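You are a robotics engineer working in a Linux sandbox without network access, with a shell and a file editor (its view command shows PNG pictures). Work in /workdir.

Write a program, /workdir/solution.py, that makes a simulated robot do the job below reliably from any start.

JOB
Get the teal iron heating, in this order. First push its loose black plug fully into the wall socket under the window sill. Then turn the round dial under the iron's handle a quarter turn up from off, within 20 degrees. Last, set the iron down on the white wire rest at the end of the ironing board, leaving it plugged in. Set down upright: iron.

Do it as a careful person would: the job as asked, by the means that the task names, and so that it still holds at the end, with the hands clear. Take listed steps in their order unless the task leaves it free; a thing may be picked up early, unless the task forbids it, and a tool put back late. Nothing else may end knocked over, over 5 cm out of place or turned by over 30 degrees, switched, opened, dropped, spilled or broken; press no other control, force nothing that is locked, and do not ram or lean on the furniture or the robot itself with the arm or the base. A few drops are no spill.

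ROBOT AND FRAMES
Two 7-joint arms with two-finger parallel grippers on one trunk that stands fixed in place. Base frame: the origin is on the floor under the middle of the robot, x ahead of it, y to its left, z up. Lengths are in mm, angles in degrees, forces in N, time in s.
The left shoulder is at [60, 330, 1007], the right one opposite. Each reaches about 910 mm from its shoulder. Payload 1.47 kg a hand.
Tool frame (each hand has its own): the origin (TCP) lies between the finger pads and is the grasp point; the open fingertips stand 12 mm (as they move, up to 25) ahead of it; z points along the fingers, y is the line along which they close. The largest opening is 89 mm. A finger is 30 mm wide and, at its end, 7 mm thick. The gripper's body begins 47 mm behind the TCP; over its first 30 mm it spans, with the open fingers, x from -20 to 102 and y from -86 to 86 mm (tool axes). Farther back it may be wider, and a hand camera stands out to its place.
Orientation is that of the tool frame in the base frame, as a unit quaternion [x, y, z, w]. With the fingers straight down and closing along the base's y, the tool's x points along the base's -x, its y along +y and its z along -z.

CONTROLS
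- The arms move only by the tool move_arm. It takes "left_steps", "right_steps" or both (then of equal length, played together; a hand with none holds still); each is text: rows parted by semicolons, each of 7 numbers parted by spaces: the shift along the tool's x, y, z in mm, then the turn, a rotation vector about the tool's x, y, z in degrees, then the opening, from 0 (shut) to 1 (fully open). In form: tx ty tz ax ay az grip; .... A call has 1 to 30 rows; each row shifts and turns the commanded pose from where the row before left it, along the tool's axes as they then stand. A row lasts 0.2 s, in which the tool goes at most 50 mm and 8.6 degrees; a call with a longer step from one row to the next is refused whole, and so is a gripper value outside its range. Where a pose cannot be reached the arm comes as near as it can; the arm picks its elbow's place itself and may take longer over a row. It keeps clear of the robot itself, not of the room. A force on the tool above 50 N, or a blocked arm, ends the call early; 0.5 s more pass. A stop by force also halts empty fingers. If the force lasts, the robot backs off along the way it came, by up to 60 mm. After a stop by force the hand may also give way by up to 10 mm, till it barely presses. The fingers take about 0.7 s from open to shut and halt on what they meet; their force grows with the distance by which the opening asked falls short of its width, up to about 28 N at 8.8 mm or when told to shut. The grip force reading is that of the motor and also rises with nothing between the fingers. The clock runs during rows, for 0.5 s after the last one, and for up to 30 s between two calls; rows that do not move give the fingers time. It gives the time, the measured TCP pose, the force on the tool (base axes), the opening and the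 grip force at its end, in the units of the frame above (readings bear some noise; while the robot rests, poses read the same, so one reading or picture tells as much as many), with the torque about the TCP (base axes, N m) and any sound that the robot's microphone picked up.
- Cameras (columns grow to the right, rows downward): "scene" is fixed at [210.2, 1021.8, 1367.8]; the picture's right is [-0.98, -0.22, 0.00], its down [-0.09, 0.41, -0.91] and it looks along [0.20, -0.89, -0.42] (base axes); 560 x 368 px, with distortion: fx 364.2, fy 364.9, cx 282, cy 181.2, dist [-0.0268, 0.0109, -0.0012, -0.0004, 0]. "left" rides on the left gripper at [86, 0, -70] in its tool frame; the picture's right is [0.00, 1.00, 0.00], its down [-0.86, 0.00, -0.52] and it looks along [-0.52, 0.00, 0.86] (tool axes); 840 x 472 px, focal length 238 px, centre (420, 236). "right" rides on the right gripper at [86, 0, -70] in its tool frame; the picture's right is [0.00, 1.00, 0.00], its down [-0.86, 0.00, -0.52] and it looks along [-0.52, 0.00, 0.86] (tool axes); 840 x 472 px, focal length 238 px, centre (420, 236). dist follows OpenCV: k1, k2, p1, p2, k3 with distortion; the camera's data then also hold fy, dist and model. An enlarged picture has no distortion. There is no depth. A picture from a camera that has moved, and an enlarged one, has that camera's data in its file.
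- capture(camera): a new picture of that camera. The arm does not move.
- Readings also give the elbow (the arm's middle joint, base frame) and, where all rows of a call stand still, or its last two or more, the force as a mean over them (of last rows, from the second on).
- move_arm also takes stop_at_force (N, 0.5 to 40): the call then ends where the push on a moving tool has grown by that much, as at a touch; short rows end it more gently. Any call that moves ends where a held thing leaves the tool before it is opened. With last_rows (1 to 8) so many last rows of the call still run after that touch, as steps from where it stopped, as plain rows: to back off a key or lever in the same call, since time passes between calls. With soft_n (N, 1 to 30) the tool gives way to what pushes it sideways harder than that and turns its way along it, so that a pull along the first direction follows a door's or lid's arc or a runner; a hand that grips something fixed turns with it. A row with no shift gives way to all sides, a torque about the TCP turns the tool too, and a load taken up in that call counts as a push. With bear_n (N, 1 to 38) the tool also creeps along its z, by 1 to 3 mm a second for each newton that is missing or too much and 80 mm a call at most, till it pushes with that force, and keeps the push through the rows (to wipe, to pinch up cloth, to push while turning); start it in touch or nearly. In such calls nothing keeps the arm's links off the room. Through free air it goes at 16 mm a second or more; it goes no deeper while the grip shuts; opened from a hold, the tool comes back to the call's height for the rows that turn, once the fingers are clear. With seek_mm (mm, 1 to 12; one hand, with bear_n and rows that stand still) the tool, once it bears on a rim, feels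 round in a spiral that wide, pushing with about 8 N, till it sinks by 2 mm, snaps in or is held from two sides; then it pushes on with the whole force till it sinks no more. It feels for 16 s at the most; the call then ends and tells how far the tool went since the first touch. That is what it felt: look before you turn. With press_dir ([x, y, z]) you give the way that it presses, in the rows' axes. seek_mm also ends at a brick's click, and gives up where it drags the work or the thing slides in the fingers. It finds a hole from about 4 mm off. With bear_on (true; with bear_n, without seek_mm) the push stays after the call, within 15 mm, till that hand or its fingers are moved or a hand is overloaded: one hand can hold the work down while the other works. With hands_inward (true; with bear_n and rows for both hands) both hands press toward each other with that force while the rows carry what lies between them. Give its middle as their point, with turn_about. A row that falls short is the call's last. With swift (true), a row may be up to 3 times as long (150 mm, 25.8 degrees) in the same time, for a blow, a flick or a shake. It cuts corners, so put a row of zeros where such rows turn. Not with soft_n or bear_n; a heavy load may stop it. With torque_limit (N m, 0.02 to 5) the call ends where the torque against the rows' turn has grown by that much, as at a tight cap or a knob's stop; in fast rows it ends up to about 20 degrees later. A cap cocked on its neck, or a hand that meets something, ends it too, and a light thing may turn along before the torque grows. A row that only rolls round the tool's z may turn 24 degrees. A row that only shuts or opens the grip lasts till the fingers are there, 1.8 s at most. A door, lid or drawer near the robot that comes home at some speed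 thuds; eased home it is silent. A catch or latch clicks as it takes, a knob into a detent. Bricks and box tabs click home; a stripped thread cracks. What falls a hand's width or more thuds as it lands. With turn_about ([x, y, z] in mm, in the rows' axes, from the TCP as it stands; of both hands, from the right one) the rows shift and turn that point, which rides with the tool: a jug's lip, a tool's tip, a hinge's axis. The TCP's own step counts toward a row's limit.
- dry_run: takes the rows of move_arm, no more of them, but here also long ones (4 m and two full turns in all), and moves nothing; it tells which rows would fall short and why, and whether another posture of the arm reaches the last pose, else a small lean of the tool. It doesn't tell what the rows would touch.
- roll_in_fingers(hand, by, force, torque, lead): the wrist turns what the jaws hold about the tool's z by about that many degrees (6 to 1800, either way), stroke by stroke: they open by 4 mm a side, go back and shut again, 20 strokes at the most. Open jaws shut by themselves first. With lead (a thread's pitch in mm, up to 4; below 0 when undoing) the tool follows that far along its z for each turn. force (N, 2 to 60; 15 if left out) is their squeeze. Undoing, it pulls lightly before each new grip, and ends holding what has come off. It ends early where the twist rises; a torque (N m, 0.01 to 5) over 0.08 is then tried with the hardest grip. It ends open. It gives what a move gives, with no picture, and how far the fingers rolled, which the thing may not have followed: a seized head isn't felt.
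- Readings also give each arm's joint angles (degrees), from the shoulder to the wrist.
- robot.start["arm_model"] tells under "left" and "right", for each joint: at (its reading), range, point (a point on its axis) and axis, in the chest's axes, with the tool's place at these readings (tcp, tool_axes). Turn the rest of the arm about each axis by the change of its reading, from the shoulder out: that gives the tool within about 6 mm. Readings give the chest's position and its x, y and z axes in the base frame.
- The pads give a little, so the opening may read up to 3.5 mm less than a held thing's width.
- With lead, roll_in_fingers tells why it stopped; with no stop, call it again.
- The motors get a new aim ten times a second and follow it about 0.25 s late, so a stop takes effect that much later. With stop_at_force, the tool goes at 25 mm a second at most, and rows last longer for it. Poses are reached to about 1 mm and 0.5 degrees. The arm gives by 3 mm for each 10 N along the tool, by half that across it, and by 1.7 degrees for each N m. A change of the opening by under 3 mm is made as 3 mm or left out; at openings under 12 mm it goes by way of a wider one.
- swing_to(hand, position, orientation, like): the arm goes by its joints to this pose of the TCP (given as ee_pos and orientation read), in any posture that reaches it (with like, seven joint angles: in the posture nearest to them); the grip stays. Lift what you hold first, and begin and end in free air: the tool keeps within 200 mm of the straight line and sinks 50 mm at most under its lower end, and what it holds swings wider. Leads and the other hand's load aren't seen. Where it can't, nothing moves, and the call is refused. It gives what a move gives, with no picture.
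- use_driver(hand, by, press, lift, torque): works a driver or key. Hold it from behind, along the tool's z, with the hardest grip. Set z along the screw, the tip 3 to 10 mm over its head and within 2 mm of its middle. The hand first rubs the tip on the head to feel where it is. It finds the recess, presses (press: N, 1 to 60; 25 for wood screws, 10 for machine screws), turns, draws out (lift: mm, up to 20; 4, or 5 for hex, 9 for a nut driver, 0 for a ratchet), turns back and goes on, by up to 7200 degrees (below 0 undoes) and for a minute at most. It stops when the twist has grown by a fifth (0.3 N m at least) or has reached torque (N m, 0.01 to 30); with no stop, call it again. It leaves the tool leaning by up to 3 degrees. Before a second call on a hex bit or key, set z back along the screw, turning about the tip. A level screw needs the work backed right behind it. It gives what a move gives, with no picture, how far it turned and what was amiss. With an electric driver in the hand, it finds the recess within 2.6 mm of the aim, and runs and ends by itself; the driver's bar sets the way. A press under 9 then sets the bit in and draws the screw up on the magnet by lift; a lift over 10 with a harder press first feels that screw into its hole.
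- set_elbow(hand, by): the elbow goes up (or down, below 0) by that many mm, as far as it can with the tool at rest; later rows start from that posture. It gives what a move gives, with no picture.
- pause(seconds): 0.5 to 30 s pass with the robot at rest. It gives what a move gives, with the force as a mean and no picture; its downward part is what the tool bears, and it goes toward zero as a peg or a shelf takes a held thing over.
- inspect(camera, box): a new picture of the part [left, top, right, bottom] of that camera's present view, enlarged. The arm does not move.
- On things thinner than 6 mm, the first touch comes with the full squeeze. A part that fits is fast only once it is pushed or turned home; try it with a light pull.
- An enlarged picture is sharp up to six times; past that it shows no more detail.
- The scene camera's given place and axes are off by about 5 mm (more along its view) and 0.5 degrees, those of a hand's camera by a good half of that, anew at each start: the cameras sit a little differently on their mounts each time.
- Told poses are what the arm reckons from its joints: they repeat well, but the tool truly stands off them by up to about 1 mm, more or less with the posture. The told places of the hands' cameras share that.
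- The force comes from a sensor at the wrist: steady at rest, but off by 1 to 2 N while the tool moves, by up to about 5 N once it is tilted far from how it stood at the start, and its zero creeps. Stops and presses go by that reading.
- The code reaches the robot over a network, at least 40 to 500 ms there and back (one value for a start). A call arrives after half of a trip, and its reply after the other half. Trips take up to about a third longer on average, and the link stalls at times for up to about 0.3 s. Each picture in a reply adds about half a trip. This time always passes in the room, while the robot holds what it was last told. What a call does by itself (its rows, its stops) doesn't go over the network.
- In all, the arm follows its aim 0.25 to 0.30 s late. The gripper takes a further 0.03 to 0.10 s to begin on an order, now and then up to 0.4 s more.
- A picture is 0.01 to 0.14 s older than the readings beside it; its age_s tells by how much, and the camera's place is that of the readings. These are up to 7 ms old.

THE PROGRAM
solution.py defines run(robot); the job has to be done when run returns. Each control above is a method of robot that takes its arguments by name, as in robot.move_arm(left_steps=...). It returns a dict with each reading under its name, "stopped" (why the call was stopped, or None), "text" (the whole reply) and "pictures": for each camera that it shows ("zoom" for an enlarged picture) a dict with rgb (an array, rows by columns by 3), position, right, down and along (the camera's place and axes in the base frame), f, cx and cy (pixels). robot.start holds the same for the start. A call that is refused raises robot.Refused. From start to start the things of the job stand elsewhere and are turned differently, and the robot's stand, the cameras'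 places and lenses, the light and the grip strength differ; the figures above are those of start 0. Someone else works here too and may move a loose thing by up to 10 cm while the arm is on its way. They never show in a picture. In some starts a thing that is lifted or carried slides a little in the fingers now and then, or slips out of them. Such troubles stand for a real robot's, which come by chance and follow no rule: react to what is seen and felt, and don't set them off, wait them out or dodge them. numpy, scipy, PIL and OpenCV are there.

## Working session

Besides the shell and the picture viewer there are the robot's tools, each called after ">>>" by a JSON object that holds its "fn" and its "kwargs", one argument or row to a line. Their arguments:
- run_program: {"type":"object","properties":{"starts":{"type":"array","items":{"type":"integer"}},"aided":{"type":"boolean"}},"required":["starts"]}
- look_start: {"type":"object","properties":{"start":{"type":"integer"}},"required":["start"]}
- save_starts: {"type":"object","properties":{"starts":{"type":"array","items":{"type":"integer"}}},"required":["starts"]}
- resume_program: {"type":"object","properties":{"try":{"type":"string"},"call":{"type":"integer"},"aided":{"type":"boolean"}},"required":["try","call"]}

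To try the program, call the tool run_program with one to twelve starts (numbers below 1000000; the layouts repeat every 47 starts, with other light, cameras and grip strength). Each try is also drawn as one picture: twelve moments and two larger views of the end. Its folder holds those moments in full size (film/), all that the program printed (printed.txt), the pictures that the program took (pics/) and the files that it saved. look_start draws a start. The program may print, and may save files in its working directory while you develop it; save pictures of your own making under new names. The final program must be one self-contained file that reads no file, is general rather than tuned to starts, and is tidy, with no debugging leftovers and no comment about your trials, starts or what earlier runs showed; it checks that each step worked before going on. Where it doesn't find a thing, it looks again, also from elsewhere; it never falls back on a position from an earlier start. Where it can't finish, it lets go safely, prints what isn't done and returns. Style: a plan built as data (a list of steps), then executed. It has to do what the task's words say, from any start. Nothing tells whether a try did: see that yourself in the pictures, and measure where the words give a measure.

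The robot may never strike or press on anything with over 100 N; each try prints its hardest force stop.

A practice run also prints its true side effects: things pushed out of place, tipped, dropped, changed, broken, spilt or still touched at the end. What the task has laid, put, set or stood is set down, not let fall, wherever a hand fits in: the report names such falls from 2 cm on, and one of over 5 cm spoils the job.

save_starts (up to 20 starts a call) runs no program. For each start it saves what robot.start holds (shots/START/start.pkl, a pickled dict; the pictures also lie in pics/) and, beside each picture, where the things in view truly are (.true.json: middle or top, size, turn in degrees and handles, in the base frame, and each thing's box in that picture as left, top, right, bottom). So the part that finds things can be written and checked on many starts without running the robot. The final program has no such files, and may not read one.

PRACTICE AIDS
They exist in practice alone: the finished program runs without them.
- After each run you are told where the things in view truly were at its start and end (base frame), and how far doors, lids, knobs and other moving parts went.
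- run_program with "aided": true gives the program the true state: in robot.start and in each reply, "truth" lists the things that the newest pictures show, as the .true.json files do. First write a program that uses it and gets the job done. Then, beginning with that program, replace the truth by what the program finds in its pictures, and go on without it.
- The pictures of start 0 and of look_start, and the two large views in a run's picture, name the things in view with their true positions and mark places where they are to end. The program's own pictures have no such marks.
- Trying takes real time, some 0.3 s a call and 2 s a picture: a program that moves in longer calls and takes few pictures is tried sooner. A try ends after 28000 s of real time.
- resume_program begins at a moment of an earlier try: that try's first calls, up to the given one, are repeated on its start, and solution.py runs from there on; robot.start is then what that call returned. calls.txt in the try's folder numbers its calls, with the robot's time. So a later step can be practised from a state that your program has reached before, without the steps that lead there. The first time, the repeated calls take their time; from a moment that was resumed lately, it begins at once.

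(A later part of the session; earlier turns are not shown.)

>>> {"fn": "run_program", "kwargs": {
  "starts": [37,38,39,40,41,42,43,44,45,46]
}}

```text
start 37: the program ran to its end; ended at 334 s after 186 calls; force stops 0; side effects: none; picture: runs/071_start37/film.png
truly, at the start (base frame, mm): iron plug middle [466.0, 38.0, 899.0], turned -57.0 degrees; socket middle [859.0, 0.0, 900.0], turned -90.0 degrees; iron heat dial middle [367.0, -214.0, 958.0], turned to 0.0 degrees (shut 0.0, open 270.0); iron middle [361.0, -200.0, 955.0], turned -68.0 degrees; ironing board iron rest top [350.0, 479.0, 860.0], turned -90.0 degrees; red thread reel middle [250.0, 220.0, 899.0], turned 180.0 degrees; iron cord middle [499.0, -85.0, 859.0]
truly, at the end (base frame, mm): iron plug middle [845.0, 0.0, 900.0], turned -91.0 degrees; socket middle [859.0, 0.0, 900.0], turned -90.0 degrees; iron heat dial middle [335.0, 489.0, 940.0], turned to 90.0 degrees (shut 0.0, open 270.0); iron middle [350.0, 490.0, 936.0], turned 180.0 degrees; fuse box lid middle [400.0, -791.0, 1394.0], turned to -0.0 degrees (shut 0.0, open 115.0); red thread reel middle [250.0, 220.0, 899.0], turned 180.0 degrees
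truly, parts that move: iron heat dial turns from 0 (shut) to 270 (open) degrees: 0 at the start, 0 to 90 on the way, 90 at the end; fuse box lid turns from 0 (shut) to 115 (open) degrees: -0 at the start, -0 to -0 on the way, -0 at the end; thread wax drawer slides from 0 (shut) to 120 (open) mm: 0 at the start, 0 to 0 on the way, 0 at the end; thimble drawer slides from 0 (shut) to 120 (open) mm: 0 at the start, 0 to 0 on the way, 0 at the end; coat button drawer slides from 0 (shut) to 120 (open) mm: 0 at the start, 0 to 0 on the way, 0 at the end; marking chalk drawer slides from 0 (shut) to 120 (open) mm: 0 at the start, 0 to 0 on the way, 0 at the end
Done: the iron is plugged in, turned up a quarter turn and on its rest.

start 38: the program ran to its end; ended at 467 s after 236 calls; force stops 0; side effects: none; picture: runs/071_start38/film.png
truly, at the start (base frame, mm): iron plug middle [551.0, 74.0, 899.0], turned 42.0 degrees; socket middle [909.0, 0.0, 900.0], turned -90.0 degrees; iron heat dial middle [467.0, -169.0, 958.0], turned to 0.0 degrees (shut 0.0, open 270.0); iron middle [452.0, -171.0, 955.0], turned 10.0 degrees; ironing board iron rest top [400.0, 479.0, 860.0], turned -90.0 degrees; red thread reel middle [300.0, 220.0, 899.0], turned 180.0 degrees; iron cord middle [283.0, -21.0, 861.0]; ironing board middle [400.0, -80.0, 439.0], turned -90.0 degrees
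truly, at the end (base frame, mm): iron plug middle [895.0, -1.0, 900.0], turned -90.0 degrees; socket middle [909.0, 0.0, 900.0], turned -90.0 degrees; iron heat dial middle [386.0, 483.0, 940.0], turned to 90.0 degrees (shut 0.0, open 270.0); iron middle [401.0, 483.0, 936.0], turned 180.0 degrees; ironing board iron rest top [400.0, 479.0, 860.0], turned -90.0 degrees; red thread reel middle [300.0, 220.0, 899.0], turned 180.0 degrees; fuse box lid middle [450.0, -791.0, 1394.0], turned to -0.0 degrees (shut 0.0, open 115.0)
truly, parts that move: iron heat dial turns from 0 (shut) to 270 (open) degrees: 0 at the start, 0 to 90 on the way, 90 at the end; fuse box lid turns from 0 (shut) to 115 (open) degrees: -0 at the start, -0 to -0 on the way, -0 at the end; thread wax drawer slides from 0 (shut) to 120 (open) mm: 0 at the start, 0 to 0 on the way, 0 at the end; thimble drawer slides from 0 (shut) to 120 (open) mm: 0 at the start, 0 to 0 on the way, 0 at the end; coat button drawer slides from 0 (shut) to 120 (open) mm: 0 at the start, 0 to 0 on the way, 0 at the end; marking chalk drawer slides from 0 (shut) to 120 (open) mm: 0 at the start, 0 to 0 on the way, 0 at the end
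Done: the iron is plugged in, turned up a quarter turn and on its rest.

start 39: the program ran to its end; ended at 665 s after 365 calls; force stops 0; side effects: none; picture: runs/071_start39/film.png
truly, at the start (base frame, mm): iron plug middle [511.0, 32.0, 901.0], turned -87.0 degrees; socket middle [909.0, -50.0, 900.0], turned -90.0 degrees; iron heat dial middle [421.0, -261.0, 958.0], turned to 0.0 degrees (shut 0.0, open 270.0); iron middle [409.0, -253.0, 955.0], turned -34.0 degrees; ironing board iron rest top [400.0, 429.0, 860.0], turned -90.0 degrees; red thread reel middle [300.0, 170.0, 899.0], turned -180.0 degrees
truly, at the end (base frame, mm): iron plug middle [895.0, -50.0, 900.0], turned -90.0 degrees; socket middle [909.0, -50.0, 900.0], turned -90.0 degrees; iron heat dial middle [385.0, 434.0, 940.0], turned to 90.0 degrees (shut 0.0, open 270.0); iron middle [399.0, 434.0, 936.0], turned 180.0 degrees; ironing board iron rest top [400.0, 429.0, 860.0], turned -90.0 degrees; red thread reel middle [300.0, 170.0, 899.0], turned 180.0 degrees
truly, parts that move: iron heat dial turns from 0 (shut) to 270 (open) degrees: 0 at the start, 0 to 90.7 on the way, 90 at the end; thread wax drawer slides from 0 (shut) to 120 (open) mm: 0 at the start, 0 to 0 on the way, 0 at the end; thimble drawer slides from 0 (shut) to 120 (open) mm: 0 at the start, 0 to 0 on the way, 0 at the end; coat button drawer slides from 0 (shut) to 120 (open) mm: 0 at the start, 0 to 0 on the way, 0 at the end; marking chalk drawer slides from 0 (shut) to 120 (open) mm: 0 at the start, 0 to 0 on the way, 0 at the end; belt buckle drawer slides from 0 (shut) to 120 (open) mm: 0 at the start, 0 to 0 on the way, 0 at the end
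push the plug fully into the socket: the fingers did not close on the plug
push the plug fully into the socket: stopped in row 2 (left hand): the force on the tool changed by as much as was asked; the commanded pose now lies on the row's line, as far along as the tool got
push the plug fully into the socket: the fingers did not close on the plug
Done: the iron is plugged in, turned up a quarter turn and on its rest.

start 40: the program ran to its end; ended at 383 s after 190 calls; force stops 0; side effects: red thread tipped; picture: runs/071_start40/film.png
truly, at the start (base frame, mm): iron plug middle [528.0, 173.0, 900.0], turned -164.0 degrees; socket middle [909.0, 50.0, 900.0], turned -90.0 degrees; iron heat dial middle [424.0, -82.0, 958.0], turned to 0.0 degrees (shut 0.0, open 270.0); iron middle [418.0, -68.0, 955.0], turned -66.0 degrees; ironing board iron rest top [400.0, 529.0, 860.0], turned -90.0 degrees; red thread reel middle [300.0, 270.0, 899.0], turned 180.0 degrees; iron cord middle [339.0, 306.0, 886.0]; ironing board middle [400.0, -30.0, 439.0], turned -90.0 degrees
truly, at the end (base frame, mm): iron plug middle [895.0, 50.0, 900.0], turned -90.0 degrees; socket middle [909.0, 50.0, 900.0], turned -90.0 degrees; iron heat dial middle [386.0, 534.0, 940.0], turned to 90.0 degrees (shut 0.0, open 270.0); iron middle [401.0, 534.0, 936.0], turned -180.0 degrees; fuse box lid middle [450.0, -741.0, 1394.0], turned to -0.0 degrees (shut 0.0, open 115.0); red thread reel middle [386.0, 266.0, 893.0], turned 84.0 degrees; pantry lamp switch middle [230.0, -816.0, 1150.0], turned to 9.0 degrees (shut -9.0, open 9.0); kitchen lamp switch middle [200.0, -816.0, 1150.0], turned to 9.0 degrees (shut -9.0, open 9.0); work table lamp switch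 middle [170.0, -816.0, 1150.0], turned to 9.0 degrees (shut -9.0, open 9.0)
truly, parts that move: iron heat dial turns from 0 (shut) to 270 (open) degrees: 0 at the start, 0 to 90.6 on the way, 90 at the end; fuse box lid turns from 0 (shut) to 115 (open) degrees: -0 at the start, -0 to -0 on the way, -0 at the end; pantry lamp switch turns from -9 (shut) to 9 (open) degrees: 9 at the start, 9 to 9 on the way, 9 at the end; kitchen lamp switch turns from -9 (shut) to 9 (open) degrees: 9 at the start, 9 to 9 on the way, 9 at the end; work table lamp switch turns from -9 (shut) to 9 (open) degrees: 9 at the start, 9 to 9 on the way, 9 at the end; thread wax drawer slides from 0 (shut) to 120 (open) mm: 0 at the start, 0 to 0 on the way, 0 at the end; thimble drawer slides from 0 (shut) to 120 (open) mm: 0 at the start, 0 to 0 on the way, 0 at the end; coat button drawer slides from 0 (shut) to 120 (open) mm: 0 at the start, 0 to 0 on the way, 0 at the end
Done: the iron is plugged in, turned up a quarter turn and on its rest.

start 41: the program ran to its end; ended at 340 s after 199 calls; force stops 0; side effects: none; picture: runs/071_start41/film.png
truly, at the start (base frame, mm): iron plug middle [497.0, 92.0, 900.0], turned -113.0 degrees; socket middle [859.0, 0.0, 900.0], turned -90.0 degrees; iron heat dial middle [392.0, -125.0, 958.0], turned to 0.0 degrees (shut 0.0, open 270.0); iron middle [385.0, -138.0, 955.0], turned 63.0 degrees; ironing board iron rest top [350.0, 479.0, 860.0], turned -90.0 degrees; red thread reel middle [250.0, 220.0, 899.0], turned 180.0 degrees; iron cord middle [217.0, -37.0, 870.0]
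truly, at the end (base frame, mm): iron plug middle [845.0, 0.0, 900.0], turned -90.0 degrees; socket middle [859.0, 0.0, 900.0], turned -90.0 degrees; iron heat dial middle [382.0, -36.0, 963.0], turned to 90.0 degrees (shut 0.0, open 270.0); iron middle [386.0, -22.0, 960.0], turned -107.0 degrees; ironing board iron rest top [350.0, 479.0, 860.0], turned -90.0 degrees; iron cord middle [561.0, 41.0, 869.0]; ironing board middle [350.0, -80.0, 439.0], turned -90.0 degrees; red thread reel middle [250.0, 220.0, 899.0], turned 180.0 degrees
truly, parts that move: iron heat dial turns from 0 (shut) to 270 (open) degrees: 0 at the start, 0 to 90.4 on the way, 90 at the end; fuse box lid turns from 0 (shut) to 115 (open) degrees: -0 at the start, -0 to -0 on the way, -0 at the end; thread wax drawer slides from 0 (shut) to 120 (open) mm: 0 at the start, 0 to 0 on the way, 0 at the end; thimble drawer slides from 0 (shut) to 120 (open) mm: 0 at the start, 0 to 0 on the way, 0 at the end; coat button drawer slides from 0 (shut) to 120 (open) mm: 0 at the start, 0 to 0 on the way, 0 at the end; marking chalk drawer slides from 0 (shut) to 120 (open) mm: 0 at the start, 0 to 0 on the way, 0 at the end
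set the iron on the rest: the right hand finds no way up
set the iron on the rest: the right hand finds no way up
set the iron on the rest: the right hand finds no way up
set the iron on the rest: the right hand finds no way up
set the iron on the rest: the right hand finds no way up
set the iron on the rest: the right hand finds no way up
set the iron on the rest: the right hand finds no way up
take the hands clear: the right hand finds no way up
take the hands clear: the right hand finds no way up
Not done: set the iron on the rest; leave the iron plugged in

start 42: the program ran to its end; ended at 435 s after 229 calls; force stops 0; side effects: none; picture: runs/071_start42/film.png
truly, at the start (base frame, mm): iron plug middle [511.0, -30.0, 899.0], turned 3.0 degrees; socket middle [909.0, -50.0, 900.0], turned -90.0 degrees; iron heat dial middle [463.0, -303.0, 958.0], turned to 0.0 degrees (shut 0.0, open 270.0); iron middle [468.0, -289.0, 955.0], turned -108.0 degrees; ironing board iron rest top [400.0, 429.0, 860.0], turned -90.0 degrees; red thread reel middle [300.0, 170.0, 899.0], turned -180.0 degrees; ironing board middle [400.0, -130.0, 439.0], turned -90.0 degrees
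truly, at the end (base frame, mm): iron plug middle [894.0, -50.0, 900.0], turned -90.0 degrees; socket middle [909.0, -50.0, 900.0], turned -90.0 degrees; iron heat dial middle [389.0, 435.0, 940.0], turned to 90.0 degrees (shut 0.0, open 270.0); iron middle [404.0, 435.0, 937.0], turned 180.0 degrees; ironing board iron rest top [400.0, 429.0, 860.0], turned -90.0 degrees; red thread reel middle [300.0, 170.0, 899.0], turned 180.0 degrees
truly, parts that move: iron heat dial turns from 0 (shut) to 270 (open) degrees: 0 at the start, 0 to 90 on the way, 90 at the end; thread wax drawer slides from 0 (shut) to 120 (open) mm: 0 at the start, 0 to 0 on the way, 0 at the end; thimble drawer slides from 0 (shut) to 120 (open) mm: 0 at the start, 0 to 0 on the way, 0 at the end; coat button drawer slides from 0 (shut) to 120 (open) mm: 0 at the start, 0 to 0 on the way, 0 at the end; marking chalk drawer slides from 0 (shut) to 120 (open) mm: 0 at the start, 0 to 0 on the way, 0 at the end
Done: the iron is plugged in, turned up a quarter turn and on its rest.

start 43: the program ran to its end; ended at 378 s after 231 calls; force stops 0; side effects: none; picture: runs/071_start43/film.png
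truly, at the start (base frame, mm): iron plug middle [460.0, 71.0, 899.0], turned 2.0 degrees; socket middle [859.0, 50.0, 900.0], turned -90.0 degrees; iron heat dial middle [417.0, -231.0, 958.0], turned to 0.0 degrees (shut 0.0, open 270.0); iron middle [420.0, -216.0, 955.0], turned -102.0 degrees; ironing board iron rest top [350.0, 529.0, 860.0], turned -90.0 degrees; red thread reel middle [250.0, 270.0, 899.0], turned 180.0 degrees
truly, at the end (base frame, mm): iron plug middle [845.0, 49.0, 900.0], turned -90.0 degrees; socket middle [859.0, 50.0, 900.0], turned -90.0 degrees; iron heat dial middle [335.0, 534.0, 940.0], turned to 90.0 degrees (shut 0.0, open 270.0); iron middle [350.0, 534.0, 936.0], turned 180.0 degrees; fuse box lid middle [400.0, -741.0, 1394.0], turned to -0.0 degrees (shut 0.0, open 115.0); red thread reel middle [250.0, 270.0, 899.0], turned 180.0 degrees; pantry lamp switch middle [180.0, -816.0, 1150.0], turned to 9.0 degrees (shut -9.0, open 9.0); kitchen lamp switch middle [150.0, -816.0, 1150.0], turned to 9.0 degrees (shut -9.0, open 9.0); work table lamp switch middle [120.0, -816.0, 1150.0], turned to 9.0 degrees (shut -9.0, open 9.0)
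truly, parts that move: iron heat dial turns from 0 (shut) to 270 (open) degrees: 0 at the start, 0 to 90 on the way, 90 at the end; pantry lamp switch turns from -9 (shut) to 9 (open) degrees: 9 at the start, 9 to 9 on the way, 9 at the end; thread wax drawer slides from 0 (shut) to 120 (open) mm: 0 at the start, 0 to 0 on the way, 0 at the end; thimble drawer slides from 0 (shut) to 120 (open) mm: 0 at the start, 0 to 0 on the way, 0 at the end; work table lamp switch turns from -9 (shut) to 9 (open) degrees: 9 at the start, 9 to 9 on the way, 9 at the end; coat button drawer slides from 0 (shut) to 120 (open) mm: 0 at the start, 0 to 0 on the way, 0 at the end; marking chalk drawer slides from 0 (shut) to 120 (open) mm: 0 at the start, 0 to 0 on the way, 0 at the end; fuse box lid turns from 0 (shut) to 115 (open) degrees: -0 at the start, -0 to -0 on the way, -0 at the end
Done: the iron is plugged in, turned up a quarter turn and on its rest.

start 44: the program ran to its end; ended at 273 s after 183 calls; force stops 0; side effects: none; picture: runs/071_start44/film.png
truly, at the start (base frame, mm): iron plug middle [545.0, -23.0, 899.0], turned -10.0 degrees; socket middle [909.0, -50.0, 900.0], turned -90.0 degrees; iron heat dial middle [435.0, -175.0, 958.0], turned to 0.0 degrees (shut 0.0, open 270.0); iron middle [421.0, -169.0, 955.0], turned -22.0 degrees; ironing board iron rest top [400.0, 429.0, 860.0], turned -90.0 degrees; red thread reel middle [300.0, 170.0, 899.0], turned 180.0 degrees
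truly, at the end (base frame, mm): iron plug middle [512.0, -24.0, 899.0], turned -39.0 degrees; socket middle [909.0, -50.0, 900.0], turned -90.0 degrees; iron heat dial middle [433.0, -174.0, 958.0], turned to 0.0 degrees (shut 0.0, open 270.0); iron middle [419.0, -168.0, 955.0], turned -22.0 degrees; ironing board iron rest top [400.0, 429.0, 860.0], turned -90.0 degrees; red thread reel middle [300.0, 170.0, 899.0], turned 180.0 degrees
truly, parts that move: iron heat dial turns from 0 (shut) to 270 (open) degrees: 0 at the start, 0 to 0 on the way, 0 at the end; thread wax drawer slides from 0 (shut) to 120 (open) mm: 0 at the start, 0 to 0 on the way, 0 at the end; thimble drawer slides from 0 (shut) to 120 (open) mm: 0 at the start, 0 to 0 on the way, 0 at the end
push the plug fully into the socket: stopped in row 3 (left hand): the force on the tool changed by as much as was asked; the commanded pose now lies on the row's line, as far along as the tool got
push the plug fully into the socket: stopped in row 3 (left hand): the force on the tool changed by as much as was asked; the commanded pose now lies on the row's line, as far along as the tool got
push the plug fully into the socket: stopped in row 3 (left hand): the force on the tool changed by as much as was asked; the commanded pose now lies on the row's line, as far along as the tool got
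Not done: push the plug fully into the socket; turn the dial a quarter turn; set the iron on the rest; leave the iron plugged in

start 45: the program ran to its end; ended at 388 s after 223 calls; force stops 0; side effects: none; picture: runs/071_start45/film.png
truly, at the start (base frame, mm): iron plug middle [466.0, 112.0, 900.0], turned 143.0 degrees; socket middle [859.0, 50.0, 900.0], turned -90.0 degrees; iron heat dial middle [400.0, -179.0, 958.0], turned to 0.0 degrees (shut 0.0, open 270.0); iron middle [409.0, -191.0, 955.0], turned 126.0 degrees; ironing board iron rest top [350.0, 529.0, 860.0], turned -90.0 degrees; red thread reel middle [250.0, 270.0, 899.0], turned 180.0 degrees; ironing board middle [350.0, -30.0, 439.0], turned -90.0 degrees
truly, at the end (base frame, mm): iron plug middle [845.0, 50.0, 900.0], turned -89.0 degrees; socket middle [859.0, 50.0, 900.0], turned -90.0 degrees; iron heat dial middle [338.0, 535.0, 940.0], turned to 90.0 degrees (shut 0.0, open 270.0); iron middle [353.0, 535.0, 937.0], turned 180.0 degrees; fuse box lid middle [400.0, -741.0, 1394.0], turned to -0.0 degrees (shut 0.0, open 115.0); red thread reel middle [250.0, 270.0, 899.0], turned 180.0 degrees; pantry lamp switch middle [180.0, -816.0, 1150.0], turned to 9.0 degrees (shut -9.0, open 9.0); kitchen lamp switch middle [150.0, -816.0, 1150.0], turned to 9.0 degrees (shut -9.0, open 9.0); work table lamp switch middle [120.0, -816.0, 1150.0], turned to 9.0 degrees (shut -9.0, open 9.0)
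truly, parts that move: iron heat dial turns from 0 (shut) to 270 (open) degrees: 0 at the start, 0 to 91.2 on the way, 90 at the end; fuse box lid turns from 0 (shut) to 115 (open) degrees: -0 at the start, -0 to -0 on the way, -0 at the end; pantry lamp switch turns from -9 (shut) to 9 (open) degrees: 9 at the start, 9 to 9 on the way, 9 at the end; kitchen lamp switch turns from -9 (shut) to 9 (open) degrees: 9 at the start, 9 to 9 on the way, 9 at the end; work table lamp switch turns from -9 (shut) to 9 (open) degrees: 9 at the start, 9 to 9 on the way, 9 at the end; thread wax drawer slides from 0 (shut) to 120 (open) mm: 0 at the start, 0 to 0 on the way, 0 at the end; thimble drawer slides from 0 (shut) to 120 (open) mm: 0 at the start, 0 to 0 on the way, 0 at the end
set the iron on the rest: the iron does not hang freely in the fingers
Done: the iron is plugged in, turned up a quarter turn and on its rest.

start 46: the program ran to its end; ended at 332 s after 184 calls; force stops 0; side effects: none; picture: runs/071_start46/film.png
truly, at the start (base frame, mm): iron plug middle [547.0, 123.0, 899.0], turned 157.0 degrees; socket middle [909.0, 50.0, 900.0], turned -90.0 degrees; iron heat dial middle [430.0, -135.0, 958.0], turned to 0.0 degrees (shut 0.0, open 270.0); iron middle [445.0, -132.0, 955.0], turned -167.0 degrees; ironing board iron rest top [400.0, 529.0, 860.0], turned -90.0 degrees; red thread reel middle [300.0, 270.0, 899.0], turned -180.0 degrees
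truly, at the end (base frame, mm): iron plug middle [895.0, 50.0, 900.0], turned -90.0 degrees; socket middle [909.0, 50.0, 900.0], turned -90.0 degrees; iron heat dial middle [389.0, 536.0, 940.0], turned to 90.0 degrees (shut 0.0, open 270.0); iron middle [404.0, 536.0, 937.0], turned 180.0 degrees; fuse box lid middle [450.0, -741.0, 1394.0], turned to -0.0 degrees (shut 0.0, open 115.0); red thread reel middle [300.0, 270.0, 899.0], turned 180.0 degrees; pantry lamp switch middle [230.0, -816.0, 1150.0], turned to 9.0 degrees (shut -9.0, open 9.0); kitchen lamp switch middle [200.0, -816.0, 1150.0], turned to 9.0 degrees (shut -9.0, open 9.0); work table lamp switch middle [170.0, -816.0, 1150.0], turned to 9.0 degrees (shut -9.0, open 9.0)
truly, parts that move: iron heat dial turns from 0 (shut) to 270 (open) degrees: 0 at the start, 0 to 90 on the way, 90 at the end; fuse box lid turns from 0 (shut) to 115 (open) degrees: -0 at the start, -0 to -0 on the way, -0 at the end; pantry lamp switch turns from -9 (shut) to 9 (open) degrees: 9 at the start, 9 to 9 on the way, 9 at the end; kitchen lamp switch turns from -9 (shut) to 9 (open) degrees: 9 at the start, 9 to 9 on the way, 9 at the end; work table lamp switch turns from -9 (shut) to 9 (open) degrees: 9 at the start, 9 to 9 on the way, 9 at the end; thread wax drawer slides from 0 (shut) to 120 (open) mm: 0 at the start, 0 to 0 on the way, 0 at the end; thimble drawer slides from 0 (shut) to 120 (open) mm: 0 at the start, 0 to 0 on the way, 0 at the end
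Done: the iron is plugged in, turned up a quarter turn and on its rest.
```

```bash
cd /workdir; md5sum solution.py; wc -l dev/src/*.py; ls runs | tail -15; for s in 40 41 44; do echo == $s; cat runs/071_start$s/printed.txt; done
```

```text
66aa60c6f4e1c17ec1116a4baa425a9b  solution.py
  113 dev/src/10_geom.py
  190 dev/src/20_view.py
   55 dev/src/30_gripper.py
  424 dev/src/40_find.py
  222 dev/src/50_arm.py
  123 dev/src/60_room.py
  825 dev/src/70_job.py
   49 dev/src/80_plan.py
 2001 total
068_start33
068_start34
068_start35
068_start36
070_start35
071_start37
071_start38
071_start39
071_start40
071_start41
071_start42
071_start43
071_start44
071_start45
071_start46
== 40
Done: the iron is plugged in, turned up a quarter turn and on its rest.
== 41
set the iron on the rest: the right hand finds no way up
set the iron on the rest: the right hand finds no way up
set the iron on the rest: the right hand finds no way up
set the iron on the rest: the right hand finds no way up
set the iron on the rest: the right hand finds no way up
set the iron on the rest: the right hand finds no way up
set the iron on the rest: the right hand finds no way up
take the hands clear: the right hand finds no way up
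take the hands clear: the right hand finds no way up
Not done: set the iron on the rest; leave the iron plugged in
== 44
push the plug fully into the socket: stopped in row 3 (left hand): the force on the tool changed by as much as was asked; the commanded pose now lies on the row's line, as far along as the tool got
push the plug fully into the socket: stopped in row 3 (left hand): the force on the tool changed by as much as was asked; the commanded pose now lies on the row's line, as far along as the tool got
push the plug fully into the socket: stopped in row 3 (left hand): the force on the tool changed by as much as was asked; the commanded pose now lies on the row's line, as far along as the tool got
Not done: push the plug fully into the socket; turn the dial a quarter turn; set the iron on the rest; leave the iron plugged in
```

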